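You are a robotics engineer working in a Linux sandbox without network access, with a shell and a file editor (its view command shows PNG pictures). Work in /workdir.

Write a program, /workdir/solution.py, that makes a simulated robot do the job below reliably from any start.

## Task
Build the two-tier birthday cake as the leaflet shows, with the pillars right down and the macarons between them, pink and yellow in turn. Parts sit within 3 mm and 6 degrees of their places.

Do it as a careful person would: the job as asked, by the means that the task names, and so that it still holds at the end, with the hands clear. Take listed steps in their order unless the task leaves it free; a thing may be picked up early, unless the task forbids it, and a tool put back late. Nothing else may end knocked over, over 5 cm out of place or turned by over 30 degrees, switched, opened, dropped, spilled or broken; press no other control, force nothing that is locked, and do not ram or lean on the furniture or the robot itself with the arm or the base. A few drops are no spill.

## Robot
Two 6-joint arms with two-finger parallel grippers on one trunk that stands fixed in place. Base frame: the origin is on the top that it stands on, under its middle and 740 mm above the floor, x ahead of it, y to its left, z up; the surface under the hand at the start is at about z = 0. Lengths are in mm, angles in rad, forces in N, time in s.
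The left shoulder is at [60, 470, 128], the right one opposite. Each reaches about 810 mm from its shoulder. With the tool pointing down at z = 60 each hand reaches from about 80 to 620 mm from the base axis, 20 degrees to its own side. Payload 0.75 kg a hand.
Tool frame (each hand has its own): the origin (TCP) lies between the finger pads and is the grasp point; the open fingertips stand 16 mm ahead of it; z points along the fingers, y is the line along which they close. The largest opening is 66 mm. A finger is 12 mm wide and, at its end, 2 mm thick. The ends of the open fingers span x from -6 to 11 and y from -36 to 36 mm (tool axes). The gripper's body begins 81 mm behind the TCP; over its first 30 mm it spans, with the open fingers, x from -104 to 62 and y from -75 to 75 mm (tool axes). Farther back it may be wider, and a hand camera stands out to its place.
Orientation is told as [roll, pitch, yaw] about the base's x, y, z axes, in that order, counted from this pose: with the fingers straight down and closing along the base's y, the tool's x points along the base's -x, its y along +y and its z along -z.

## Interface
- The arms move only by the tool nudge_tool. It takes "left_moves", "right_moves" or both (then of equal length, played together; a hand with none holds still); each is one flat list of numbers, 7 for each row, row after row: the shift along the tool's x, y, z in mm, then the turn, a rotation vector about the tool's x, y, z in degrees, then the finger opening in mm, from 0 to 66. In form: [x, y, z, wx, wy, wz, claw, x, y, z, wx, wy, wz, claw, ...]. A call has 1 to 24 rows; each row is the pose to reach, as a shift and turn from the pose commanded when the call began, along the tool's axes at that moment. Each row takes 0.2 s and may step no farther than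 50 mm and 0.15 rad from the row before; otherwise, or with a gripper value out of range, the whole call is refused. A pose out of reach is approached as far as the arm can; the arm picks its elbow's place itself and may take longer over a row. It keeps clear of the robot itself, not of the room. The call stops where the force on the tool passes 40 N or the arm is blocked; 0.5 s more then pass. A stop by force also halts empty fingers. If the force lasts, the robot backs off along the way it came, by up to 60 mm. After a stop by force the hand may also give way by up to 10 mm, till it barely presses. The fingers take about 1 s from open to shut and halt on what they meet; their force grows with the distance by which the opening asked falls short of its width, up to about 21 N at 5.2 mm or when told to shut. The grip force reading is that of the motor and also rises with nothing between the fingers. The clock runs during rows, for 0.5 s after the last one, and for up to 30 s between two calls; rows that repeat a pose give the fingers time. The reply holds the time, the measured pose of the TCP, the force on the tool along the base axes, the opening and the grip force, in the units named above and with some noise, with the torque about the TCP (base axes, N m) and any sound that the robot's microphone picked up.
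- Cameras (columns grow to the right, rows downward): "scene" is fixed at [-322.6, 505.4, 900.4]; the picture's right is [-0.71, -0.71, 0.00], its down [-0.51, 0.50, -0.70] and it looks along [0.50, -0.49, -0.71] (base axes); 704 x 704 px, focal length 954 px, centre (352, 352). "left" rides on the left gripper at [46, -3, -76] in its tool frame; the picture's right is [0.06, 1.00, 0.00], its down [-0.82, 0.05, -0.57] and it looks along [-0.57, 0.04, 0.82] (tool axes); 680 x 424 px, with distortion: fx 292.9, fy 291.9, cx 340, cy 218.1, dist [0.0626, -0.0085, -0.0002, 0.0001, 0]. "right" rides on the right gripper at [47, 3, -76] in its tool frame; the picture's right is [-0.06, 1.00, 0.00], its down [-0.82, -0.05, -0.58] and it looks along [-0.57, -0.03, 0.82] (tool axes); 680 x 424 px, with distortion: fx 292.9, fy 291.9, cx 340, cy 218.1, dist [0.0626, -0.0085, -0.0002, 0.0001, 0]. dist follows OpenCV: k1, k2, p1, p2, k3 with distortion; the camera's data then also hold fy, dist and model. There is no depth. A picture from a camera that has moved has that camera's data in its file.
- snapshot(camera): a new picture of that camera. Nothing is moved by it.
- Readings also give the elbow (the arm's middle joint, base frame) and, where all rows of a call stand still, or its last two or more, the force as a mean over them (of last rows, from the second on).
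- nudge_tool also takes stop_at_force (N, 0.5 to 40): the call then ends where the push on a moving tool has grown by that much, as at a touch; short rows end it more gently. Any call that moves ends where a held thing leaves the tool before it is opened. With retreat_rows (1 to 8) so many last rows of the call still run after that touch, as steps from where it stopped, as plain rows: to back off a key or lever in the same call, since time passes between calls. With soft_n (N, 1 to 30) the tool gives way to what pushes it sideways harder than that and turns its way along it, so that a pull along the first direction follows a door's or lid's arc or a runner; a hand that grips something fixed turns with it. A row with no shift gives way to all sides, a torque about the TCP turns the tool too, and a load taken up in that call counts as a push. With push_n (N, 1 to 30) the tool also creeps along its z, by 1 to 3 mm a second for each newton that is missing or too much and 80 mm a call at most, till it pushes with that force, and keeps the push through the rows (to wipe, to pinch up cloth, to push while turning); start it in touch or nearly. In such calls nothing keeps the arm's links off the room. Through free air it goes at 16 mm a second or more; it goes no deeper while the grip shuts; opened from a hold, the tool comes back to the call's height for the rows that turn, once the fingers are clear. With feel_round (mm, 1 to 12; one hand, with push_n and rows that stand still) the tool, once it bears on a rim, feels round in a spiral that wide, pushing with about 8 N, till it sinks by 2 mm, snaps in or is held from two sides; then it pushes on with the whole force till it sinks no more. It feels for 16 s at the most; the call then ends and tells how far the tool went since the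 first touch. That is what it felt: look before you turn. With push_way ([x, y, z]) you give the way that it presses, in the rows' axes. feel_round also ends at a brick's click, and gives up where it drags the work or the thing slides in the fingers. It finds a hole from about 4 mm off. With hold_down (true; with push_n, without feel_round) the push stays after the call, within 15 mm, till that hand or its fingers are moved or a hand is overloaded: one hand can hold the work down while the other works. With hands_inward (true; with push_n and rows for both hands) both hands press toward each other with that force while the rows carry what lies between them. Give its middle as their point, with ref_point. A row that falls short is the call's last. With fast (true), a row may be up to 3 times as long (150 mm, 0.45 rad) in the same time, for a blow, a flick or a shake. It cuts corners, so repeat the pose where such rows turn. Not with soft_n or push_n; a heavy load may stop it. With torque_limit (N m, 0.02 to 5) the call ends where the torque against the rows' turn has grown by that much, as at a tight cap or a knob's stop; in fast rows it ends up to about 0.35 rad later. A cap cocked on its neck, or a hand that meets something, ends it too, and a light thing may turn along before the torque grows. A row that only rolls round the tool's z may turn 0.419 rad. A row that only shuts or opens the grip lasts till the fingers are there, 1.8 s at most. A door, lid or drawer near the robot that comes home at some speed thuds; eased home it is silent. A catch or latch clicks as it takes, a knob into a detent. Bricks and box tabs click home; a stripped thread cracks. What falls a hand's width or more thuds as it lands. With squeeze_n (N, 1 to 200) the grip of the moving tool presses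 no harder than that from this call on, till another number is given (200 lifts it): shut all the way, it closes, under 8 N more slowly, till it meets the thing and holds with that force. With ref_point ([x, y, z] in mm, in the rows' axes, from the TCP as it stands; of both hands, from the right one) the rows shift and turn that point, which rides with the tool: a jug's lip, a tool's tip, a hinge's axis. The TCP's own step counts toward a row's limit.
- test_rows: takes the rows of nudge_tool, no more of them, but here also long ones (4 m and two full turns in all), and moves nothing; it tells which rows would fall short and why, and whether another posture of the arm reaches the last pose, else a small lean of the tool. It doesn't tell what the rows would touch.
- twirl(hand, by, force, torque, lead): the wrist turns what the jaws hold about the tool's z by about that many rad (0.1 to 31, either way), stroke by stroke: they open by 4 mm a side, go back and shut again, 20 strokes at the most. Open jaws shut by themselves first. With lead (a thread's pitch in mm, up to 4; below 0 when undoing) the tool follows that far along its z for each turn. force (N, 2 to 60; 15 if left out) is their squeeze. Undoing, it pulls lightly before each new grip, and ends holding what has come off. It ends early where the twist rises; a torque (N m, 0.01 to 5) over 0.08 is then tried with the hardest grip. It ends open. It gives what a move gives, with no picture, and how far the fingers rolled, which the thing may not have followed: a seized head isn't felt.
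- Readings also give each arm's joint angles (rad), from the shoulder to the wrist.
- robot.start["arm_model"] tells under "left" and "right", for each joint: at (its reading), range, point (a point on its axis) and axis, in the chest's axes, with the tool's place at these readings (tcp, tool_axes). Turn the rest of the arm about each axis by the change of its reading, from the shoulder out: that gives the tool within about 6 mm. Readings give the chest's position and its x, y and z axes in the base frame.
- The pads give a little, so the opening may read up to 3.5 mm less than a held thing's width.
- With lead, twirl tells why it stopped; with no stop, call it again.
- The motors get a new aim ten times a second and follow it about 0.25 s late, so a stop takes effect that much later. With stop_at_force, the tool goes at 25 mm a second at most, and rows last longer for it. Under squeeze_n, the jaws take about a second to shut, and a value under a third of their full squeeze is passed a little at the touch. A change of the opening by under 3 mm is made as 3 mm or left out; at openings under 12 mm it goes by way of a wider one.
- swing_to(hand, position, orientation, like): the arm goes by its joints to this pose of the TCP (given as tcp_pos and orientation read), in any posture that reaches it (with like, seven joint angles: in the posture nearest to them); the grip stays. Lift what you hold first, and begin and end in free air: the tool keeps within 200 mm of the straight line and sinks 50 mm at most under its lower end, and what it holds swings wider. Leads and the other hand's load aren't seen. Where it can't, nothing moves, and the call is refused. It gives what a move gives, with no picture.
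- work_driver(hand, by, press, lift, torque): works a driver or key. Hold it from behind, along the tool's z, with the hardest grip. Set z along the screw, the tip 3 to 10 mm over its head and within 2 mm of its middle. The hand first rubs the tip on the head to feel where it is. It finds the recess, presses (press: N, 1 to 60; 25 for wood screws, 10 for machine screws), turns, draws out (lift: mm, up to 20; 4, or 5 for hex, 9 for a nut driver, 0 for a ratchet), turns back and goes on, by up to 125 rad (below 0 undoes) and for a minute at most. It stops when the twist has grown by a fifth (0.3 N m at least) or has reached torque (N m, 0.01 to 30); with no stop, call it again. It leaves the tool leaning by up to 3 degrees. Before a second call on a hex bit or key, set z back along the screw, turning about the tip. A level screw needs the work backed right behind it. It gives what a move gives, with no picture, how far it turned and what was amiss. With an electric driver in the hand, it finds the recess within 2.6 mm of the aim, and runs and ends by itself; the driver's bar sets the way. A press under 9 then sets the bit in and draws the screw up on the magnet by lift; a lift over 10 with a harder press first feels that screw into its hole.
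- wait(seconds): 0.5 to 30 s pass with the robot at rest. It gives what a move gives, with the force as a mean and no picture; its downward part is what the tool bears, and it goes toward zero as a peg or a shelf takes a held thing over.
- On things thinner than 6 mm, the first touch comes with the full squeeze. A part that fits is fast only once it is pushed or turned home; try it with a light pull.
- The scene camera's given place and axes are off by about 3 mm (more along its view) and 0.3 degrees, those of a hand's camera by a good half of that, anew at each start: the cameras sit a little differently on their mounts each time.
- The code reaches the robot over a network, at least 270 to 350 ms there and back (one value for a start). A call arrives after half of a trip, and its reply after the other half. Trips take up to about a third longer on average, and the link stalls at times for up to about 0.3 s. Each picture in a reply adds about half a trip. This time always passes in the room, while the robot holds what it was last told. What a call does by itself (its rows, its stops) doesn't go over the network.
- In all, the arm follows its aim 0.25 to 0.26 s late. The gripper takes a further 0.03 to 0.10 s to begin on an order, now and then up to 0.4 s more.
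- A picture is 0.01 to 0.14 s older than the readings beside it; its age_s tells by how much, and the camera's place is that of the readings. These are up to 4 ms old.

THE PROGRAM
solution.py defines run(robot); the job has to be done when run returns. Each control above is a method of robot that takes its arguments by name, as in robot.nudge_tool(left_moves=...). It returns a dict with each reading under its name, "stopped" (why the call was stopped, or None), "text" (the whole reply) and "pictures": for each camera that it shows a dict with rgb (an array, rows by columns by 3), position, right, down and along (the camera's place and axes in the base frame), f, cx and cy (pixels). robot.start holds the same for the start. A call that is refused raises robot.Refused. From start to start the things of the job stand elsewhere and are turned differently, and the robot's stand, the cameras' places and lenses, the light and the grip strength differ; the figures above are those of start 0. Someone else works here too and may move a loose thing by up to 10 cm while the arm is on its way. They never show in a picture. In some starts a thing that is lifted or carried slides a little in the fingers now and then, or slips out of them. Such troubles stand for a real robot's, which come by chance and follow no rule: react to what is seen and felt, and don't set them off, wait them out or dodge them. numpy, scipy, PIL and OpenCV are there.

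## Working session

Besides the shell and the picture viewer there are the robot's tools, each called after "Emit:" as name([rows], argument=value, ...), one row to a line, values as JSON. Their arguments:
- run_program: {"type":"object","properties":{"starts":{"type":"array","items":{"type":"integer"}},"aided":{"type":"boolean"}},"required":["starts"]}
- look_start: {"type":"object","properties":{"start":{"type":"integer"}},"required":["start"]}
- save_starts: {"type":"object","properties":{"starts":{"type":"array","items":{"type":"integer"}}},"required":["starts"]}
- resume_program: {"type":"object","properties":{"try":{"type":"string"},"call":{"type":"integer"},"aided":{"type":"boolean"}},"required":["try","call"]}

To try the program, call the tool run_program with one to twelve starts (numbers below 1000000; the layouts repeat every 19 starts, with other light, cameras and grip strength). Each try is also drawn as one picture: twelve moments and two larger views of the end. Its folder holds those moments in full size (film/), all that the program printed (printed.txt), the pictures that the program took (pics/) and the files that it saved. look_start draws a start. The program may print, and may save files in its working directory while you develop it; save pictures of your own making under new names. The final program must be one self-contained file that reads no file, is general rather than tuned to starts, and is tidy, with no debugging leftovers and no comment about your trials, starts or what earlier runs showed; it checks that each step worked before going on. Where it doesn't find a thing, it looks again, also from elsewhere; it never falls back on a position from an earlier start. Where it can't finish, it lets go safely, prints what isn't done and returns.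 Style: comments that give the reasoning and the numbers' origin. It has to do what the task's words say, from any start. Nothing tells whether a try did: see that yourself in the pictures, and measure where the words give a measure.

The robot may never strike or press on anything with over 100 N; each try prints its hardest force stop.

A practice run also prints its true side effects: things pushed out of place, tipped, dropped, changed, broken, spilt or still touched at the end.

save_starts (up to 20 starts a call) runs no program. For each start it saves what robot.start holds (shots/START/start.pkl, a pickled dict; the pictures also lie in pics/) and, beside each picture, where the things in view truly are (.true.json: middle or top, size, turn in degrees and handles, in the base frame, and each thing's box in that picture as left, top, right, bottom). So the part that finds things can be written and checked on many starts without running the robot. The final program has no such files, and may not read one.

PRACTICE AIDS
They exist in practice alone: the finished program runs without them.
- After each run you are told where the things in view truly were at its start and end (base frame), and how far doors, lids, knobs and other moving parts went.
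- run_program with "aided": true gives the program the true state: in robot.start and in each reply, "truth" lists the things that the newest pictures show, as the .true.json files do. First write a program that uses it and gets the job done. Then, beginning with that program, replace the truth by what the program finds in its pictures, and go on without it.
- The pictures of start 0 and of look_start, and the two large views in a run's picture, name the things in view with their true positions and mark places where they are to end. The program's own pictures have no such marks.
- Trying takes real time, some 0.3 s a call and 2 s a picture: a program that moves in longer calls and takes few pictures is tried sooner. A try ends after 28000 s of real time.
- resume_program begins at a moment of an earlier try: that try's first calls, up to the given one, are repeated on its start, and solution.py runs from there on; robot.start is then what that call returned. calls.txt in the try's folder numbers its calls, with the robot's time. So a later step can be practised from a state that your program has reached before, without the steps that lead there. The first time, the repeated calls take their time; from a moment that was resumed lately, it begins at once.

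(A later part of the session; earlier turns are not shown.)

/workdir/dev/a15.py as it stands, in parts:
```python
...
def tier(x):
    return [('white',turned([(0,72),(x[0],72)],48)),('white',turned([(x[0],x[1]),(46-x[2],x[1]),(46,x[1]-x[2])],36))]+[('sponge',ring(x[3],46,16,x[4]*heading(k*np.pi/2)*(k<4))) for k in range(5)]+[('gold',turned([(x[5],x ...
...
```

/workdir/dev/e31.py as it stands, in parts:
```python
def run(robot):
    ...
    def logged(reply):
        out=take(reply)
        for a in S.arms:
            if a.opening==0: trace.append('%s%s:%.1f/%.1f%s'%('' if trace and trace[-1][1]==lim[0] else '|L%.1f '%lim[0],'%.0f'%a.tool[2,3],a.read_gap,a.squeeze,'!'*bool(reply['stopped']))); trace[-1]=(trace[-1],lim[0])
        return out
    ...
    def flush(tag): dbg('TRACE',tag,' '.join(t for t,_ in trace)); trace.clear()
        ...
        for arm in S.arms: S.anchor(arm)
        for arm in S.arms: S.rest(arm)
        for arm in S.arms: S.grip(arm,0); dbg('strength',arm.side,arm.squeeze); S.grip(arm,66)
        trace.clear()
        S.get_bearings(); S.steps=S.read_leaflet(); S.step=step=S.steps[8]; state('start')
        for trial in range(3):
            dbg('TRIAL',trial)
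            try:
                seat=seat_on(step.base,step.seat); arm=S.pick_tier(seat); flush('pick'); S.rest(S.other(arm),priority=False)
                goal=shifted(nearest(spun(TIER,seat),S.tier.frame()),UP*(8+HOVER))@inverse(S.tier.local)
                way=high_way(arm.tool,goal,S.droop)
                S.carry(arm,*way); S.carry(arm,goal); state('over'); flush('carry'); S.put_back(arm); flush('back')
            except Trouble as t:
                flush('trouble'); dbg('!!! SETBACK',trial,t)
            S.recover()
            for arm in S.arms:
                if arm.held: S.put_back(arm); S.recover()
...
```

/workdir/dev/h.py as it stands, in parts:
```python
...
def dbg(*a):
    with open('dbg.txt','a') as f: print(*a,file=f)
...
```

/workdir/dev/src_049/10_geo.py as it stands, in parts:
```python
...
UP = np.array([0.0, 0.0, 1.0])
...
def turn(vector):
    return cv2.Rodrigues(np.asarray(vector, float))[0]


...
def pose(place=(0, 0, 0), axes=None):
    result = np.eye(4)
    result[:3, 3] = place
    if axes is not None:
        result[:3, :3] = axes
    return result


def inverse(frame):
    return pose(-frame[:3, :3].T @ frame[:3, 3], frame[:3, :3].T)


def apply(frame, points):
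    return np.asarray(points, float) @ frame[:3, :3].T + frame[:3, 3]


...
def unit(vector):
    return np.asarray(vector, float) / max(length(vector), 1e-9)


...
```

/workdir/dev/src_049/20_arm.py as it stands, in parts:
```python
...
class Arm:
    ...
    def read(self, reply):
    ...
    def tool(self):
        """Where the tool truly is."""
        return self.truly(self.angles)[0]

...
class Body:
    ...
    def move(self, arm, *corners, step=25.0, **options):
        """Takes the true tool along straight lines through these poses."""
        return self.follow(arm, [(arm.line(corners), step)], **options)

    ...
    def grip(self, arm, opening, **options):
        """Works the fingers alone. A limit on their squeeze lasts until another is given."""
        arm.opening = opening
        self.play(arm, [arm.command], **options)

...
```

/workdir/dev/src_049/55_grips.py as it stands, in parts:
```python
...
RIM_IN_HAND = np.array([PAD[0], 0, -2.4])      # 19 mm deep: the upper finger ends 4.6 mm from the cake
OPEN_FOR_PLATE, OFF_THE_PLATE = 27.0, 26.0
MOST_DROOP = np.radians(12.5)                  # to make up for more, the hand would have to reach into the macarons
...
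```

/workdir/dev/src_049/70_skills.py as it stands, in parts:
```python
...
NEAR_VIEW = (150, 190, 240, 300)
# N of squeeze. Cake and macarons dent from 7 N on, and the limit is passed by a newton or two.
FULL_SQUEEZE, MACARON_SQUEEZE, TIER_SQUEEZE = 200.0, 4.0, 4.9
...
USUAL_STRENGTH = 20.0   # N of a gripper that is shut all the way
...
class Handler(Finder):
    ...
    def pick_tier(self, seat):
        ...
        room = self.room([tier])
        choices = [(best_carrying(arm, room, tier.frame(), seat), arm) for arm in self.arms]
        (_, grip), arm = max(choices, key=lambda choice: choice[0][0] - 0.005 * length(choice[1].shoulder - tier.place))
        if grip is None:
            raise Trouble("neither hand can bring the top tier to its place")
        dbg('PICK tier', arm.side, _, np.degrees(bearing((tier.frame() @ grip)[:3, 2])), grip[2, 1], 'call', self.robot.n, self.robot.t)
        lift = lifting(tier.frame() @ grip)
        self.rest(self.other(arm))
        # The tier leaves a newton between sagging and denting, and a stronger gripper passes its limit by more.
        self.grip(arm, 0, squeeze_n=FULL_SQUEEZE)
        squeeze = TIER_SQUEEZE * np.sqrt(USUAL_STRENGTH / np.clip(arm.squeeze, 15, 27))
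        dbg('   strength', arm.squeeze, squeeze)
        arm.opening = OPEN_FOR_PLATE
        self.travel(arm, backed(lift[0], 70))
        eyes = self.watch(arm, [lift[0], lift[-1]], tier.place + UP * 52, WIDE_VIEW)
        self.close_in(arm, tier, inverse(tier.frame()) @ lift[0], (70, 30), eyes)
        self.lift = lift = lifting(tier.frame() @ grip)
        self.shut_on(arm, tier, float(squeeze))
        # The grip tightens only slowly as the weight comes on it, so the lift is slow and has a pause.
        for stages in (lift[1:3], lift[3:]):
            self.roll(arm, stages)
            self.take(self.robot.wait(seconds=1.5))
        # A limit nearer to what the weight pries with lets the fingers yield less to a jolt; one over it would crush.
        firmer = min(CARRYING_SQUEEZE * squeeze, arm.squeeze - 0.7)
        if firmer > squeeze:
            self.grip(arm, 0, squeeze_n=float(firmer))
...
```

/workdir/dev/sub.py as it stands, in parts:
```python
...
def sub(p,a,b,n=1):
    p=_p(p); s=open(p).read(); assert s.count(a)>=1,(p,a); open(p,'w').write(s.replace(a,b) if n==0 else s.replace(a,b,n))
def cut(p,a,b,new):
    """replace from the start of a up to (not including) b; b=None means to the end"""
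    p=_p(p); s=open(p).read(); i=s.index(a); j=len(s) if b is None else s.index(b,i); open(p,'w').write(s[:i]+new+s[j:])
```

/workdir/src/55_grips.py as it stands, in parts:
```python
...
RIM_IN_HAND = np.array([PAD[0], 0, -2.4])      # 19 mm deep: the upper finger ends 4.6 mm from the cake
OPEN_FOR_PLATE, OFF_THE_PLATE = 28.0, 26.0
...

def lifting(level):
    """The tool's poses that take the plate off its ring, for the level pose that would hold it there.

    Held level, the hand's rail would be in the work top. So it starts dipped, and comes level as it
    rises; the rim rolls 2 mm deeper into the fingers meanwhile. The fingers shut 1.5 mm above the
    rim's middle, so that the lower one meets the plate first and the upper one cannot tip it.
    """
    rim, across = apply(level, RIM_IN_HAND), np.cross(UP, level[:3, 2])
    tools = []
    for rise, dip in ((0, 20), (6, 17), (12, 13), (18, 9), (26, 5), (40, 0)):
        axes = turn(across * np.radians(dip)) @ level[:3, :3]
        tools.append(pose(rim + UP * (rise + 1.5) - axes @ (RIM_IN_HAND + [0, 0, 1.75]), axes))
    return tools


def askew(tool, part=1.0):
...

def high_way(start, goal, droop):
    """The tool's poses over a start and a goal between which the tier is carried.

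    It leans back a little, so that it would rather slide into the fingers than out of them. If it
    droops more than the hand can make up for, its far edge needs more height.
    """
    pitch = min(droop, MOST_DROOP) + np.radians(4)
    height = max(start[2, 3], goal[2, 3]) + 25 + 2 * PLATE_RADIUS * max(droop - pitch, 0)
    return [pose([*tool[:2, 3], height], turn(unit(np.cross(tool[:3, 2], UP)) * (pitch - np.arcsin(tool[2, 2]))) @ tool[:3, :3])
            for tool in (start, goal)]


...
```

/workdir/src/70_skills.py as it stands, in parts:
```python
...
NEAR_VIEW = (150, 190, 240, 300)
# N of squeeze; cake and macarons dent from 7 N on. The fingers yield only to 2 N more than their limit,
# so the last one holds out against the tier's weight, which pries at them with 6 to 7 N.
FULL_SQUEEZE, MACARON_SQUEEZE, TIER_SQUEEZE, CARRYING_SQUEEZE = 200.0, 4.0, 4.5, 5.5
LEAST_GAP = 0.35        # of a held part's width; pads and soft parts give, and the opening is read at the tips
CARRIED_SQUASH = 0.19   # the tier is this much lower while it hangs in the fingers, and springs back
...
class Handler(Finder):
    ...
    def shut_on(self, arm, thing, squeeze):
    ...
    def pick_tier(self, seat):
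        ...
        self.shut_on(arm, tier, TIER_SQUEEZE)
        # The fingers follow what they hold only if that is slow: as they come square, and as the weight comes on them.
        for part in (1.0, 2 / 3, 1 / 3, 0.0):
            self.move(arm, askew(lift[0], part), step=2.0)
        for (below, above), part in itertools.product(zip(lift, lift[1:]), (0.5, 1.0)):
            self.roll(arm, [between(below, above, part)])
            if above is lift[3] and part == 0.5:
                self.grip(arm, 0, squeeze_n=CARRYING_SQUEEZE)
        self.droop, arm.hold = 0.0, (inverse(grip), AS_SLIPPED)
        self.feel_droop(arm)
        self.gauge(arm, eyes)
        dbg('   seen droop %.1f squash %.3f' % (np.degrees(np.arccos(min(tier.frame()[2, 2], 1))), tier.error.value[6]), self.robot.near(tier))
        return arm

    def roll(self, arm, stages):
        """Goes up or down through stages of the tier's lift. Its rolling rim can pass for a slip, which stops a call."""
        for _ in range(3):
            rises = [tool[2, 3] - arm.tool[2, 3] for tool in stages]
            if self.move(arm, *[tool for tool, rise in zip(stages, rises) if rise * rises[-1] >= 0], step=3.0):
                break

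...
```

```bash
cd /workdir; cat > dev/tr.py <<'EOF'
import sys,re,glob
for d in sorted(glob.glob('/workdir/runs/%s_*'%sys.argv[1])):
    L=open(d+'/dbg.txt').read().split('\n'); print('##',d[-3:],[l.split()[-1] for l in L if l.startswith('strength right')]); n=0
    for l in L:
        if 'SETBACK' in l: print('  ',l)
        if not l.startswith('TRACE'): continue
        w=re.sub(r'\b\d+:','',l).replace('|L','L').replace('.0,',',').replace('.0]',']').split()[1:]
        if w[0]=='back': print('   back',' '.join(w[-2:]))
        elif w[0]=='carry': print('   carry',w[-1])
        elif w[0]=='cyc':
            n+=1
            if n<=int(sys.argv[2]): print('   ',' '.join(w[2:]))
        else: print('  ',' '.join(w))
        if n>=int(sys.argv[2]) and len(sys.argv)>3: break
EOF
python3 dev/tr.py 062 3 stop
```

```text
## 100 ['24.0']
   pick L4.5 16.1/2.5 12.9/5.1 12.6/4.6 9.8/5.1 9.6/4.9 9.6/4.5 9.8/4.9 9.6/5.0 10.0/5.7 10.2/7.1 L5.5 10.2/7.0 10.5/8.0 10.3/7.2 10.3/7.6 10.3/7.1 10.3/7.3
   carry 10.5/7.5
   back 10.5/8.0 9.9/5.0
    15.0/4.0 t1 14.5/3.8 10.0/3.8 10.2/4.9 9.9/3.3 t1 [281, -248, 70]
    15.8/3.1 t0 11.7/4.0 11.7/3.7 8.8/5.6 8.8/4.7 t3 [283, -247, 71]
    14.1/4.8 t3 13.5/3.4 8.7/3.2 9.2/5.0 9.8/5.3 t8 [289, -247, 73]
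## t83 ['22.2']
   pick L4.5 16.2/4.3 12.0/4.4 12.0/4.0 8.8/24.1 9.6/4.7 9.5/5.0 9.5/4.4 9.4/4.6 9.5/5.3 10.0/6.5 L5.5 9.8/5.8 10.1/6.6 10.1/6.4 10.1/7.2 10.1/6.7 10.1/6.8
   carry 10.1/7.4
   back 10.1/6.4 9.5/4.7
    14.7/5.0 t2 14.3/3.7 7.5/5.4 7.7/4.9 8.1/6.4 t7 [345, -177, 78]
    10.4/3.2 t11 10.3/3.5 10.1/2.3 10.7/3.5 11.2/5.6 t11 [352, -171, 77]
    10.3/2.6 t10 8.1/12.0 7.5/5.7 7.9/5.5 9.1/6.6 t9 [352, -171, 77]
## t84 ['22.6']
   pick L4.5 16.8/4.2 12.5/3.4 12.5/4.1 9.9/4.8 9.9/4.6 9.9/4.5 9.9/4.4 9.6/3.9 9.9/4.8 10.1/5.6 L5.5 10.1/5.8 10.4/6.4 10.4/6.8 10.7/6.9 10.7/6.6 10.7/6.3
   carry 10.7/7.3
   back 10.7/7.0 9.6/4.1
    16.2/3.1 t1 11.9/3.6 12.2/4.3 7.0/18.5 6.7/6.1 t5 [333, -269, 74]
    12.8/3.2 t4 12.8/3.5 9.9/3.4 6.1/6.4 6.1/6.4 t7 [334, -270, 75]
    11.0/3.6 t8 10.7/3.0 6.4/4.7 6.4/5.1 6.7/6.6 t11 [338, -272, 78]
## t85 ['20.3']
   pick L4.5 16.4/3.4 14.8/4.7 14.4/2.5 12.1/2.9 10.5/3.3 10.9/3.5 10.1/3.2 10.1/4.0 10.5/4.2 10.5/5.5 L5.5 10.5/4.8 10.9/6.7 11.3/7.8 11.3/7.4 11.3/7.3 11.3/7.6
   carry 11.3/7.7
   back 14.4/7.4 10.9/5.0
    15.2/5.8 t1 14.4/3.8 12.5/2.9 10.9/2.4 9.4/5.1 t1 [389, -199, 70]
    14.8/3.9 t1 14.4/3.3 11.7/3.6 10.5/3.5 10.5/2.7 t1 [390, -199, 69]
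    14.4/4.1 t2 10.1/5.3 10.1/4.7 9.8/4.1 9.8/3.2 t1 [392, -199, 70]
## t86 ['23.9']
   pick L4.5 16.3/3.6 15.8/2.6 15.6/1.9 13.9/2.2 12.3/1.5 11.9/1.7 11.2/3.3 10.8/3.4 10.8/3.1 11.0/4.6 L5.5 11.0/4.1 11.4/5.6 12.1/7.3 12.1/7.0 12.1/7.3 12.1/7.3
   carry 12.1/7.5
   back 12.1/7.2 10.8/3.3
    15.6/4.1 t1 15.2/3.0 13.6/2.7 12.3/2.1 11.2/2.9 t1 [375, -284, 70]
    14.5/8.3 t3 12.1/4.2 12.1/4.1 5.9/21.7 6.6/5.5 t4 [378, -283, 73]
    11.4/3.1 t5 11.4/2.9 7.7/3.1 6.8/6.4 7.9/6.1 t7 [386, -282, 76]
## t87 ['21.3']
   pick L4.5 15.3/8.9 13.0/4.5 12.7/3.9 10.1/4.5 10.0/4.9 10.2/4.3 10.0/4.3 9.8/3.5 10.3/5.5 10.4/6.4 L5.5 10.4/5.6 11.0/7.0 11.0/7.3 11.0/6.7 11.0/7.3 11.0/8.1
   carry 11.0/7.9
   back 11.0/8.1 10.1/4.9
    16.7/2.9 t0 12.7/3.5 12.5/2.7 10.1/4.0 10.3/4.6 t1 [358, -237, 71]
    14.4/3.6 t3 9.8/13.7 8.0/4.5 8.4/6.6 8.8/6.9 t7 [364, -236, 77]
    9.5/4.7 t10 9.1/2.8 6.0/13.1 6.9/5.9 7.2/6.7 t8 [364, -236, 78]
## t88 ['23.7']
   pick L4.5 16.1/4.4 15.6/3.2 9.3/5.6 9.1/4.4 9.7/6.5 9.1/4.3 9.1/5.3 8.9/3.5 9.7/6.7 9.7/6.9 L5.5 9.7/6.3 9.9/6.8 9.9/7.7 9.9/7.3 9.9/7.2 9.9/7.0
   carry 9.9/7.2
   back 9.9/8.0 9.3/5.2
    15.4/4.0 t1 11.6/5.0 11.4/4.5 7.0/26.8 7.8/4.4 t5 [393, -315, 73]
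    13.5/4.1 t3 12.9/3.1 11.6/2.5 9.9/2.3 8.7/1.8 t3 [394, -315, 72]
    14.2/4.3 t4 9.7/4.5 6.5/14.9 6.5/4.3 6.5/4.9 t4 [399, -316, 73]
## t89 ['23.6']
   pick L4.5 16.1/4.4 12.2/4.7 12.0/4.4 10.1/4.2 9.6/4.5 9.6/4.8 9.6/4.9 9.6/5.0 9.6/4.3 9.8/5.6 L5.5 9.8/6.1 10.3/6.8 10.3/6.1 10.3/7.1 10.3/6.9 10.3/6.7
   carry 10.3/7.0
   back 10.3/6.8 9.6/4.6
    14.9/4.4 t2 14.6/2.8 13.2/1.7 11.8/1.8 10.3/2.4 t1 [383, -319, 70]
    14.4/7.6 t4 13.4/4.0 8.4/2.8 8.4/4.8 8.9/6.3 t9 [389, -322, 78]
    10.1/3.0 t12 10.1/2.9 9.1/2.4 9.6/3.4 10.1/3.9 t7 [393, -322, 75]
## t90 ['18.7']
   pick L4.5 16.6/2.9 14.4/4.4 13.0/3.3 11.5/2.5 10.1/3.9 10.1/4.3 9.7/3.8 9.4/2.3 10.1/4.7 10.4/6.0 L5.5 10.4/5.4 10.8/6.0 10.8/6.4 10.8/7.1 10.8/7.3 10.8/6.6
   carry 10.8/6.8
   back 10.8/6.8 10.1/3.5
    15.5/3.0 t1 15.5/2.5 13.3/3.0 11.2/3.7 10.1/3.4 t0 [254, -332, 71]
    16.2/3.0 t0 14.8/2.9 13.0/4.2 10.8/4.5 10.4/3.1 t1 [256, -331, 70]
    16.6/2.5 t1 15.1/3.0 13.0/2.9 11.2/4.8 10.8/2.6 t1 [257, -332, 70]
## t91 ['25.6']
   pick L4.5 16.2/3.2 12.8/5.9 12.5/5.1 10.4/5.4 9.9/3.4 9.6/3.3 9.6/3.4 9.9/4.3 9.9/4.2 10.4/5.9 L5.5 10.4/5.4 10.7/7.1 10.7/6.9 10.7/7.2 10.7/6.6 10.7/6.8
   carry 10.7/6.9
   back 10.7/7.6 10.1/5.0
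    15.7/4.5 t1 15.1/3.0 11.3/5.1 11.0/3.4 7.8/4.6 t3 [390, -286, 73]
    13.9/3.7 t3 7.5/19.0 6.7/5.9 7.0/5.7 7.0/6.6 t6 [396, -285, 76]
    9.3/3.2 t9 9.3/2.6 6.4/4.8 6.7/5.9 7.8/4.9 t6 [398, -286, 75]
## t95 ['19.6']
   pick L4.5 15.1/4.6 14.6/2.8 12.5/2.9 10.8/4.3 10.6/2.8 9.8/4.0 9.8/4.3 9.8/4.6 9.8/4.7 10.3/5.2 L5.5 10.3/5.2 10.8/6.9 10.8/7.0 10.8/7.2 10.8/6.4 10.8/7.2
   carry 10.8/6.9
   back 11.0/6.6 9.8/4.2
    15.4/2.9 t1 15.1/2.4 13.2/3.4 11.0/3.7 11.0/3.5 t0 [296, -274, 70]
    15.8/2.7 t0 13.9/3.9 12.5/2.8 10.6/3.1 10.6/3.3 t1 [295, -275, 70]
    14.6/4.4 t1 14.2/2.8 12.0/3.7 10.8/2.3 10.1/4.1 t2 [294, -276, 71]
## t96 ['25.9']
   pick L4.5 15.7/3.2 12.3/4.3 12.3/3.6 9.8/4.4 9.8/5.2 9.8/5.4 9.8/4.8 9.5/4.3 9.8/5.2 10.1/5.7 L5.5 10.1/6.2 10.4/6.7 10.4/7.6 10.4/6.9 10.4/6.7 10.4/7.1
   carry 10.4/7.3
   back 10.4/7.3 9.2/4.0
    15.4/4.0 t1 11.5/4.5 11.5/4.5 11.2/2.9 6.2/19.9 t5 [360, -198, 74]
    13.4/4.1 t4 8.7/3.7 7.0/4.4 6.7/4.0 7.6/6.5 t8 [369, -200, 76]
    9.5/5.6 t14 9.0/3.4 7.0/18.0 6.2/15.0 8.1/6.4 t14 [370, -199, 80]
```

```bash
cd /workdir && cp dev/src_049/55_grips.py dev/src_049/70_skills.py src/ && python3 - <<'EOF'
exec(open('/workdir/dev/sub.py').read())
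cut('70_','# N of squeeze. Cake','LEAST_GAP = ','''# N of squeeze; cake and macarons dent from 7 N on. The fingers yield only to 2 N more than their limit,
# so they hold out against the tier's weight, which pries at them with 7 N.
FULL_SQUEEZE, MACARON_SQUEEZE, TIER_SQUEEZE = 200.0, 4.0, 5.5
''')
sub('70_','''        # The tier leaves a newton between sagging and denting, and a stronger gripper passes its limit by more.
        self.grip(arm, 0, squeeze_n=FULL_SQUEEZE)
        squeeze = TIER_SQUEEZE * np.sqrt(USUAL_STRENGTH / np.clip(arm.squeeze, 15, 27))
        dbg('   strength', arm.squeeze, squeeze)
''','')
cut('70_','        self.shut_on(arm, tier, float(squeeze))','        self.droop, arm.hold = 0.0','''        # Closing fingers jump on by 3 mm at the touch, which would crush a tier that lies flat in them. So they
        # first tip it up loosely; then such a jump only lifts its far side.
        self.grip(arm, LOOSE_ON_PLATE, squeeze_n=FULL_SQUEEZE)
        self.move(arm, *lift[1:5], step=3.0)
        self.shut_on(arm, tier, TIER_SQUEEZE)
        # Once they bear on it they follow it gently. So they tighten as it is let down on the ring again.
        for stage in (3, 2, 3, 4, 5):
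            self.roll(arm, [lift[stage]], 1.5)
''')
sub('70_','def roll(self, arm, stages):','def roll(self, arm, stages, step=3.0):')
sub('70_','>= 0], step=3.0):','>= 0], step=step):')
sub('55_','OPEN_FOR_PLATE, OFF_THE_PLATE = 27.0, 26.0','OPEN_FOR_PLATE, LOOSE_ON_PLATE, OFF_THE_PLATE = 27.0, 18.0, 26.0')
cut('55_','def lifting(level):','def high_way','''def lifting(level):
    """The tool's poses that take the plate off its ring, for the level pose that would hold it there.

    Held level, the hand's rail would be in the work top. So it starts dipped, and a little less deep,
    as its upper finger then leans toward the cake. It comes level as it rises. The plate meanwhile tips
    about the far side of the ring, by up to 14 degrees, and the hand follows the arc of its rim.
    """
    rim, ahead, tools = apply(level, RIM_IN_HAND), level[:3, 2], []
    for rise, dip, inward in ((0, 20, -1.75), (6, 17, -0.3), (12, 13, 1.5), (18, 9, 2.8), (25, 5, 4.8), (40, 0, 4.8)):
        axes = turn(np.cross(UP, ahead) * np.radians(dip)) @ level[:3, :3]
        tools.append(pose(rim + UP * (rise + 1.0) + ahead * inward - axes @ RIM_IN_HAND, axes))
    return tools


''')
s=open('dev/e31.py').read()
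s=s.replace("flush('pick');","""flush('pick'); t=R.truth['small white cake'][0]; h=(np.array(t['centre'])-arm.tool[:3,3])@unit(arm.tool[:3,2]*[1,1,0]); a=np.radians(t['tilt'])
                dbg('TRACE depth true %.1f seen %.1f tilt %d squash %.2f'%(88-(h-11.25*np.sin(a))/np.cos(a),16-apply(S.tier.local,apply(inverse(S.tier.local),[0,0,0])*[0,0,0]+[0,0,7.75])[2]+72,t['tilt'],S.tier.error.value[6]));""").replace("squash %.2f'%(88","squash %.2f'%(88")
s=s.replace("S.tier.error.value[6])); S.rest","S.tier.error.value[6]))\n                S.rest")
s=s.replace("if a.opening==0: trace","if a.opening<20: trace")
open('dev/e35.py','w').write(s)
EOF
./build.sh dev/e35.py; sed -n '/for trial/,/except Trouble/p' dev/e35.py
```

```text
2329 solution.py
        for trial in range(3):
            dbg('TRIAL',trial)
            try:
                seat=seat_on(step.base,step.seat); arm=S.pick_tier(seat); flush('pick'); t=R.truth['small white cake'][0]; h=(np.array(t['centre'])-arm.tool[:3,3])@unit(arm.tool[:3,2]*[1,1,0]); a=np.radians(t['tilt'])
                dbg('TRACE depth true %.1f seen %.1f tilt %d squash %.2f'%(88-(h-11.25*np.sin(a))/np.cos(a),16-apply(S.tier.local,apply(inverse(S.tier.local),[0,0,0])*[0,0,0]+[0,0,7.75])[2]+72,t['tilt'],S.tier.error.value[6]))
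                S.rest(S.other(arm),priority=False)
                goal=shifted(nearest(spun(TIER,seat),S.tier.frame()),UP*(8+HOVER))@inverse(S.tier.local)
                way=high_way(arm.tool,goal,S.droop)
                S.carry(arm,*way); S.carry(arm,goal); state('over'); flush('carry'); S.put_back(arm); flush('back')
            except Trouble as t:
```

Emit:
run_program(starts=[96,100,84,88,91,95], aided=true)

```text
start 96: the program ran to its end; ended at 620 s after 235 calls; force stops 0; side effects: none; picture: runs/063_start96/film.png
truly, at the start (base frame, mm): large blue cake middle [299.0, 59.0, 35.0], turned -92.0 degrees; white cake pillar middle [221.0, 380.0, 59.0], turned -100.0 degrees; white cake pillar middle [213.0, 336.0, 59.0], turned -100.0 degrees; white cake pillar middle [205.0, 291.0, 59.0], turned -100.0 degrees; white cake pillar middle [197.0, 247.0, 59.0], turned -100.0 degrees; pink macaron middle [351.0, -106.0, 11.0], turned -82.0 degrees; yellow macaron middle [178.0, -178.0, 11.0], turned -75.0 degrees; pink macaron middle [144.0, -273.0, 11.0], turned -129.0 degrees; yellow macaron middle [207.0, -266.0, 11.0], turned -84.0 degrees; small white cake middle [356.0, -193.0, 69.0], turned -102.0 degrees; red candle middle [337.0, 411.0, 45.0], turned -69.0 degrees; red candle middle [352.0, 373.0, 45.0], turned -69.0 degrees; red candle middle [380.0, 298.0, 45.0], turned -69.0 degrees; red candle middle [394.0, 261.0, 45.0], turned -69.0 degrees; gold star topper middle [440.0, 256.0, 6.0], turned -166.0 degrees; candle block middle [366.0, 336.0, 13.0], turned -69.0 degrees
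truly, at the end (base frame, mm): large blue cake middle [299.0, 59.0, 35.0], turned -92.0 degrees; white cake pillar middle [221.0, 380.0, 59.0], turned -100.0 degrees; white cake pillar middle [213.0, 336.0, 59.0], turned -100.0 degrees; white cake pillar middle [205.0, 291.0, 59.0], turned -100.0 degrees; white cake pillar middle [197.0, 247.0, 59.0], turned -100.0 degrees; pink macaron middle [351.0, -106.0, 11.0], turned -82.0 degrees; yellow macaron middle [178.0, -178.0, 11.0], turned -75.0 degrees; pink macaron middle [144.0, -273.0, 11.0], turned -129.0 degrees; yellow macaron middle [207.0, -266.0, 11.0], turned -84.0 degrees; small white cake middle [365.0, -182.0, 72.0], turned -103.0 degrees; red candle middle [337.0, 411.0, 45.0], turned -69.0 degrees; red candle middle [352.0, 373.0, 45.0], turned -69.0 degrees; red candle middle [380.0, 298.0, 45.0], turned -69.0 degrees; red candle middle [394.0, 261.0, 45.0], turned -69.0 degrees; gold star topper middle [440.0, 256.0, 6.0], turned -166.0 degrees; pillar block middle [209.0, 314.0, 18.0], turned -100.0 degrees

start 100: the program ran to its end; ended at 620 s after 236 calls; force stops 0; side effects: none; picture: runs/063_start100/film.png
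truly, at the start (base frame, mm): large blue cake middle [223.0, 12.0, 35.0], turned -90.0 degrees; white cake pillar middle [133.0, 321.0, 59.0], turned -60.0 degrees; white cake pillar middle [156.0, 282.0, 59.0], turned -60.0 degrees; white cake pillar middle [179.0, 243.0, 59.0], turned -60.0 degrees; white cake pillar middle [202.0, 204.0, 59.0], turned -60.0 degrees; pink macaron middle [119.0, -168.0, 11.0], turned -81.0 degrees; yellow macaron middle [236.0, -153.0, 11.0], turned 92.0 degrees; pink macaron middle [61.0, -297.0, 11.0], turned -10.0 degrees; yellow macaron middle [289.0, -360.0, 11.0], turned -66.0 degrees; small white cake middle [277.0, -246.0, 69.0], turned -93.0 degrees; red candle middle [283.0, 365.0, 45.0], turned -85.0 degrees; red candle middle [286.0, 326.0, 45.0], turned -85.0 degrees; red candle middle [293.0, 246.0, 45.0], turned -85.0 degrees; red candle middle [297.0, 206.0, 45.0], turned -85.0 degrees; gold star topper middle [393.0, 118.0, 6.0], turned -39.0 degrees; cake leaflet middle [544.0, -50.0, 133.0], turned -89.0 degrees
truly, at the end (base frame, mm): large blue cake middle [223.0, 12.0, 35.0], turned -90.0 degrees; white cake pillar middle [133.0, 321.0, 59.0], turned -60.0 degrees; white cake pillar middle [156.0, 282.0, 59.0], turned -60.0 degrees; white cake pillar middle [179.0, 243.0, 59.0], turned -60.0 degrees; white cake pillar middle [202.0, 204.0, 59.0], turned -60.0 degrees; pink macaron middle [119.0, -168.0, 11.0], turned -81.0 degrees; yellow macaron middle [236.0, -153.0, 11.0], turned 92.0 degrees; pink macaron middle [61.0, -297.0, 11.0], turned -10.0 degrees; yellow macaron middle [289.0, -360.0, 11.0], turned -66.0 degrees; small white cake middle [279.0, -243.0, 68.0], turned -88.0 degrees; red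 candle middle [283.0, 365.0, 45.0], turned -85.0 degrees; red candle middle [286.0, 326.0, 45.0], turned -85.0 degrees; red candle middle [293.0, 246.0, 45.0], turned -85.0 degrees; red candle middle [297.0, 206.0, 45.0], turned -85.0 degrees; gold star topper middle [393.0, 118.0, 6.0], turned -39.0 degrees; candle block middle [290.0, 286.0, 13.0], turned -85.0 degrees

start 84: the program ran to its end; ended at 567 s after 221 calls; force stops 0; side effects: none; picture: runs/063_start84/film.png
truly, at the start (base frame, mm): large blue cake middle [310.0, 0.0, 35.0], turned -90.0 degrees; white cake pillar middle [169.0, 345.0, 59.0], turned -92.0 degrees; white cake pillar middle [168.0, 300.0, 59.0], turned -92.0 degrees; white cake pillar middle [166.0, 255.0, 59.0], turned -92.0 degrees; white cake pillar middle [164.0, 210.0, 59.0], turned -92.0 degrees; pink macaron middle [122.0, -129.0, 11.0], turned -169.0 degrees; yellow macaron middle [159.0, -238.0, 11.0], turned -95.0 degrees; pink macaron middle [119.0, -348.0, 11.0], turned -79.0 degrees; yellow macaron middle [210.0, -335.0, 11.0], turned -124.0 degrees; small white cake middle [329.0, -261.0, 69.0], turned -113.0 degrees; red candle middle [393.0, 324.0, 45.0], turned -117.0 degrees; red candle middle [375.0, 288.0, 45.0], turned -117.0 degrees; red candle middle [339.0, 217.0, 45.0], turned -117.0 degrees; red candle middle [321.0, 181.0, 45.0], turned -117.0 degrees; gold star topper middle [268.0, 311.0, 6.0], turned 163.0 degrees; candle block middle [357.0, 252.0, 13.0], turned -117.0 degrees
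truly, at the end (base frame, mm): large blue cake middle [310.0, 0.0, 35.0], turned -90.0 degrees; white cake pillar middle [169.0, 345.0, 59.0], turned -92.0 degrees; white cake pillar middle [168.0, 300.0, 59.0], turned -92.0 degrees; white cake pillar middle [166.0, 255.0, 59.0], turned -92.0 degrees; white cake pillar middle [164.0, 210.0, 59.0], turned -92.0 degrees; pink macaron middle [122.0, -129.0, 11.0], turned -169.0 degrees; yellow macaron middle [159.0, -238.0, 11.0], turned -95.0 degrees; pink macaron middle [119.0, -348.0, 11.0], turned -79.0 degrees; yellow macaron middle [210.0, -335.0, 11.0], turned -124.0 degrees; small white cake middle [334.0, -244.0, 72.0], turned -113.0 degrees; red candle middle [393.0, 324.0, 45.0], turned -117.0 degrees; red candle middle [375.0, 288.0, 45.0], turned -117.0 degrees; red candle middle [339.0, 217.0, 45.0], turned -117.0 degrees; red candle middle [321.0, 181.0, 45.0], turned -117.0 degrees; gold star topper middle [268.0, 311.0, 6.0], turned 163.0 degrees; steel riser ring middle [330.0, -263.0, 25.0], turned -111.0 degrees

start 88: the program ran to its end; ended at 611 s after 236 calls; force stops 0; side effects: tc upper broken; picture: runs/063_start88/film.png
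truly, at the start (base frame, mm): large blue cake middle [316.0, -49.0, 35.0], turned -91.0 degrees; white cake pillar middle [148.0, 204.0, 59.0], turned -108.0 degrees; white cake pillar middle [135.0, 161.0, 59.0], turned -108.0 degrees; white cake pillar middle [121.0, 118.0, 59.0], turned -108.0 degrees; white cake pillar middle [107.0, 75.0, 59.0], turned -108.0 degrees; pink macaron middle [190.0, -224.0, 11.0], turned -85.0 degrees; yellow macaron middle [226.0, -297.0, 11.0], turned -102.0 degrees; pink macaron middle [296.0, -384.0, 11.0], turned -87.0 degrees; yellow macaron middle [120.0, -315.0, 11.0], turned -73.0 degrees; small white cake middle [390.0, -312.0, 69.0], turned -89.0 degrees; red candle middle [265.0, 276.0, 45.0], turned -90.0 degrees; red candle middle [265.0, 236.0, 45.0], turned -90.0 degrees; red candle middle [264.0, 156.0, 45.0], turned -90.0 degrees; red candle middle [264.0, 116.0, 45.0], turned -90.0 degrees; gold star topper middle [388.0, 296.0, 6.0], turned 58.0 degrees; candle block middle [265.0, 196.0, 13.0], turned -90.0 degrees
truly, at the end (base frame, mm): large blue cake middle [316.0, -49.0, 35.0], turned -91.0 degrees; white cake pillar middle [148.0, 204.0, 59.0], turned -108.0 degrees; white cake pillar middle [135.0, 161.0, 59.0], turned -108.0 degrees; white cake pillar middle [121.0, 118.0, 59.0], turned -108.0 degrees; white cake pillar middle [107.0, 75.0, 59.0], turned -108.0 degrees; pink macaron middle [190.0, -224.0, 11.0], turned -85.0 degrees; yellow macaron middle [226.0, -297.0, 11.0], turned -102.0 degrees; pink macaron middle [296.0, -384.0, 11.0], turned -87.0 degrees; yellow macaron middle [120.0, -315.0, 11.0], turned -73.0 degrees; small white cake middle [388.0, -297.0, 72.0], turned -90.0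 degrees; red candle middle [265.0, 276.0, 45.0], turned -90.0 degrees; red candle middle [265.0, 236.0, 45.0], turned -90.0 degrees; red candle middle [264.0, 156.0, 45.0], turned -90.0 degrees; red candle middle [264.0, 116.0, 45.0], turned -90.0 degrees; gold star topper middle [388.0, 296.0, 6.0], turned 58.0 degrees; steel riser ring middle [390.0, -312.0, 25.0], turned -88.0 degrees

start 91: the program ran to its end; ended at 611 s after 234 calls; force stops 0; side effects: none; picture: runs/063_start91/film.png
truly, at the start (base frame, mm): large blue cake middle [254.0, -12.0, 35.0], turned -85.0 degrees; white cake pillar middle [174.0, 299.0, 59.0], turned -111.0 degrees; white cake pillar middle [158.0, 257.0, 59.0], turned -111.0 degrees; white cake pillar middle [142.0, 215.0, 59.0], turned -111.0 degrees; white cake pillar middle [126.0, 173.0, 59.0], turned -111.0 degrees; pink macaron middle [279.0, -179.0, 11.0], turned -73.0 degrees; yellow macaron middle [228.0, -241.0, 11.0], turned -82.0 degrees; pink macaron middle [345.0, -386.0, 11.0], turned -121.0 degrees; yellow macaron middle [168.0, -234.0, 11.0], turned -90.0 degrees; small white cake middle [384.0, -281.0, 69.0], turned -78.0 degrees; red candle middle [363.0, 306.0, 45.0], turned -64.0 degrees; red candle middle [380.0, 270.0, 45.0], turned -64.0 degrees; red candle middle [415.0, 198.0, 45.0], turned -64.0 degrees; red candle middle [433.0, 162.0, 45.0], turned -64.0 degrees; gold star topper middle [241.0, 415.0, 6.0], turned -135.0 degrees; steel riser ring middle [384.0, -281.0, 25.0], turned -78.0 degrees
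truly, at the end (base frame, mm): large blue cake middle [254.0, -12.0, 35.0], turned -85.0 degrees; white cake pillar middle [174.0, 299.0, 59.0], turned -111.0 degrees; white cake pillar middle [158.0, 257.0, 59.0], turned -111.0 degrees; white cake pillar middle [142.0, 215.0, 59.0], turned -111.0 degrees; white cake pillar middle [126.0, 173.0, 59.0], turned -111.0 degrees; pink macaron middle [279.0, -179.0, 11.0], turned -73.0 degrees; yellow macaron middle [228.0, -241.0, 11.0], turned -82.0 degrees; pink macaron middle [345.0, -386.0, 11.0], turned -121.0 degrees; yellow macaron middle [168.0, -234.0, 11.0], turned -90.0 degrees; small white cake middle [381.0, -272.0, 72.0], turned -81.0 degrees; red candle middle [363.0, 306.0, 45.0], turned -64.0 degrees; red candle middle [380.0, 270.0, 45.0], turned -64.0 degrees; red candle middle [415.0, 198.0, 45.0], turned -64.0 degrees; red candle middle [433.0, 162.0, 45.0], turned -64.0 degrees; gold star topper middle [241.0, 415.0, 6.0], turned -135.0 degrees; steel riser ring middle [385.0, -281.0, 25.0], turned -78.0 degrees

start 95: the program ran to its end; ended at 623 s after 233 calls; force stops 0; side effects: none; picture: runs/063_start95/film.png
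truly, at the start (base frame, mm): large blue cake middle [265.0, -46.0, 35.0], turned -90.0 degrees; white cake pillar middle [96.0, 230.0, 59.0], turned -125.0 degrees; white cake pillar middle [70.0, 193.0, 59.0], turned -125.0 degrees; white cake pillar middle [44.0, 156.0, 59.0], turned -125.0 degrees; pink macaron middle [67.0, -107.0, 11.0], turned -16.0 degrees; yellow macaron middle [204.0, -205.0, 11.0], turned -86.0 degrees; pink macaron middle [261.0, -478.0, 11.0], turned -76.0 degrees; yellow macaron middle [214.0, -386.0, 11.0], turned 76.0 degrees; small white cake middle [299.0, -274.0, 69.0], turned -106.0 degrees; red candle middle [327.0, 275.0, 45.0], turned -64.0 degrees; red candle middle [345.0, 239.0, 45.0], turned -64.0 degrees; red candle middle [380.0, 167.0, 45.0], turned -64.0 degrees; red candle middle [398.0, 131.0, 45.0], turned -64.0 degrees; gold star topper middle [211.0, 407.0, 6.0], turned 178.0 degrees; steel riser ring middle [299.0, -274.0, 25.0], turned -106.0 degrees; cake leaflet middle [552.0, -142.0, 133.0], turned -93.0 degrees
truly, at the end (base frame, mm): large blue cake middle [265.0, -46.0, 35.0], turned -90.0 degrees; white cake pillar middle [96.0, 230.0, 59.0], turned -125.0 degrees; white cake pillar middle [70.0, 193.0, 59.0], turned -125.0 degrees; white cake pillar middle [44.0, 156.0, 59.0], turned -125.0 degrees; pink macaron middle [67.0, -107.0, 11.0], turned -16.0 degrees; yellow macaron middle [204.0, -205.0, 11.0], turned -86.0 degrees; pink macaron middle [261.0, -478.0, 11.0], turned -76.0 degrees; yellow macaron middle [214.0, -386.0, 11.0], turned 76.0 degrees; small white cake middle [298.0, -270.0, 69.0], turned -103.0 degrees; red candle middle [327.0, 275.0, 45.0], turned -64.0 degrees; red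 candle middle [345.0, 239.0, 45.0], turned -64.0 degrees; red candle middle [380.0, 167.0, 45.0], turned -64.0 degrees; red candle middle [398.0, 131.0, 45.0], turned -64.0 degrees; gold star topper middle [211.0, 407.0, 6.0], turned 178.0 degrees; steel riser ring middle [298.0, -274.0, 25.0], turned -105.0 degrees; candle block middle [363.0, 203.0, 13.0], turned -64.0 degrees
```

```bash
cd /workdir; python3 dev/tr.py 063 3
```

```text
## 100 ['24.1']
   pick L200.0 18.0/0.0 18.1/0.8 18.1/0.3 L5.5 15.1/3.1 11.8/4.0 10.9/4.6 11.1/5.4 11.8/7.5 11.8/7.9
   depth true 17.2 seen 18.6 tilt 6 squash 0.22
   carry 11.8/8.2
   back 11.8/8.0 10.7/3.6
   pick L200.0 17.7/0.0 17.8/0.0 17.8/0.8 L5.5 14.8/2.9 11.4/4.9 10.9/3.2 11.2/4.0 12.8/7.9 13.7/6.9
   depth true 13.0 seen 18.5 tilt 14 squash 0.27
   carry 13.7/7.5
   back 13.7/7.2 10.7/5.0
   pick L200.0 17.8/0.1 18.0/0.3 18.0/0.4 L5.5 13.9/3.4 10.9/4.9 10.7/3.7 10.9/4.5 12.4/7.8 12.9/7.8
   depth true 12.9 seen 14.2 tilt 11 squash 0.25
   carry 12.9/7.1
   back 12.9/6.7 10.7/3.3
## t84 ['23.5']
   pick L200.0 17.7/0.0 17.7/0.6 17.7/0.2 L5.5 15.4/5.2 12.5/3.7 11.6/4.3 11.6/4.3 13.3/6.9 13.9/7.3
   depth true 17.4 seen 16.7 tilt 14 squash 0.21
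   carry 13.9/7.2
   back 13.9/7.4 11.6/6.5
   pick L200.0 17.7/0.0 17.7/0.5 17.7/0.5 L5.5 14.5/3.9 11.9/3.7 11.0/4.0 11.3/5.6 12.8/7.2 12.8/7.5
   depth true 17.4 seen 15.9 tilt 10 squash 0.23
   carry 13.0/7.5
   back 13.0/7.5 11.0/5.0
   trouble L200.0 18.3/0.0 18.3/0.1 18.3/0.2 L5.5 15.4/3.0 13.0/3.2 12.2/3.8 12.2/4.7 13.6/7.3 15.7/7.9
   !!! SETBACK 2 the top tier is not held well
## t88 ['23.8']
   pick L200.0 17.7/0.1 17.7/0.5 17.7/0.2 L5.5 15.0/4.8 12.2/4.7 11.0/3.8 11.2/4.7 12.0/7.2 12.0/7.1
   depth true 17.8 seen 17.4 tilt 6 squash 0.21
   carry 13.7/7.4
   back 13.7/7.1 11.2/3.2
   pick L200.0 18.1/0.0 18.2/0.5 18.2/0.7 L5.5 13.7/5.8 11.8/2.8 10.6/3.8 11.0/5.0 12.7/8.0 13.1/6.5
   depth true 13.2 seen 14.0 tilt 12 squash 0.24
   carry 13.1/6.4
   back 13.1/7.0 10.8/2.6
   pick L200.0 18.2/0.1 18.4/0.7 18.4/0.2 L5.5 14.2/4.3 11.6/3.3 11.2/2.7 11.8/4.1 12.5/6.8 12.5/6.2
   depth true 12.1 seen 13.1 tilt 15 squash 0.23
   carry 12.5/7.6
   back 12.5/7.1 10.6/4.4
## t91 ['26.1']
   pick L200.0 17.7/0.0 17.7/0.2 17.7/0.4 L5.5 13.9/4.0 11.9/4.7 11.6/4.6 11.6/3.8 12.8/7.4 12.8/6.9
   depth true 13.8 seen 15.0 tilt 8 squash 0.21
   carry 12.8/7.9
   back 12.8/7.8 11.3/3.3
   pick L200.0 18.0/0.1 18.3/0.4 18.3/0.6 L5.5 15.4/4.1 11.9/4.4 11.6/3.0 11.9/4.0 12.8/7.7 12.8/7.2
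   depth true 13.1 seen 13.6 tilt 9 squash 0.20
   carry 12.8/7.2
   back 12.8/6.9 11.6/2.7
   pick L200.0 18.0/0.0 18.0/0.3 18.0/0.2 L5.5 15.1/3.5 11.3/4.5 11.0/3.1 11.6/4.6 12.5/7.9 12.5/7.2
   depth true 13.3 seen 13.9 tilt 8 squash 0.24
   carry 12.5/7.2
   back 12.2/7.7 11.3/3.3
## t95 ['19.7']
   pick L200.0 17.5/0.0 17.8/0.5 17.8/0.7 L5.5 14.6/4.9 11.5/5.1 11.3/4.5 11.5/5.8 13.2/7.2 13.9/6.2
   depth true 13.3 seen 18.3 tilt 12 squash 0.19
   carry 13.9/6.5
   back 14.2/7.0 11.5/4.1
   pick L200.0 18.0/0.0 18.0/0.8 18.0/0.3 L5.5 15.4/4.6 12.0/4.3 11.3/4.6 11.5/5.0 13.4/7.0 14.4/6.7
   depth true 12.8 seen 17.9 tilt 14 squash 0.18
   carry 14.4/7.0
   back 14.4/6.7 11.5/4.2
   pick L200.0 17.8/0.1 18.0/0.1 18.0/0.3 L5.5 15.1/5.4 11.8/5.4 11.3/4.3 11.5/4.9 13.4/7.0 14.2/6.0
   depth true 12.7 seen 15.7 tilt 13 squash 0.18
   carry 14.2/6.7
   back 14.4/7.0 11.5/4.6
## t96 ['25.9']
   pick L200.0 17.9/0.0 18.2/0.3 18.2/0.8 L5.5 14.3/5.3 11.8/4.3 11.5/3.3 11.5/4.2 12.6/7.4 12.6/7.9
   depth true 24.1 seen 17.2 tilt 8 squash 0.17
   carry 12.6/7.0
   back 13.4/8.0 11.2/4.9
   pick L200.0 17.9/0.0 18.2/0.3 18.2/0.2 L5.5 14.6/5.4 11.8/4.1 11.5/3.5 11.5/4.1 13.2/7.4 13.4/8.4
   depth true 23.5 seen 17.2 tilt 10 squash 0.17
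   carry 13.4/8.0
   back 13.4/8.0 11.2/5.4
   pick L200.0 17.9/0.0 18.2/0.6 18.2/0.3 L5.5 15.1/3.0 13.2/4.3 11.8/4.5 11.8/5.0 12.6/6.8 12.6/7.6
   depth true 21.1 seen 14.5 tilt 14 squash 0.18
   carry 12.9/8.2
   back 12.9/7.9 11.8/3.8
```

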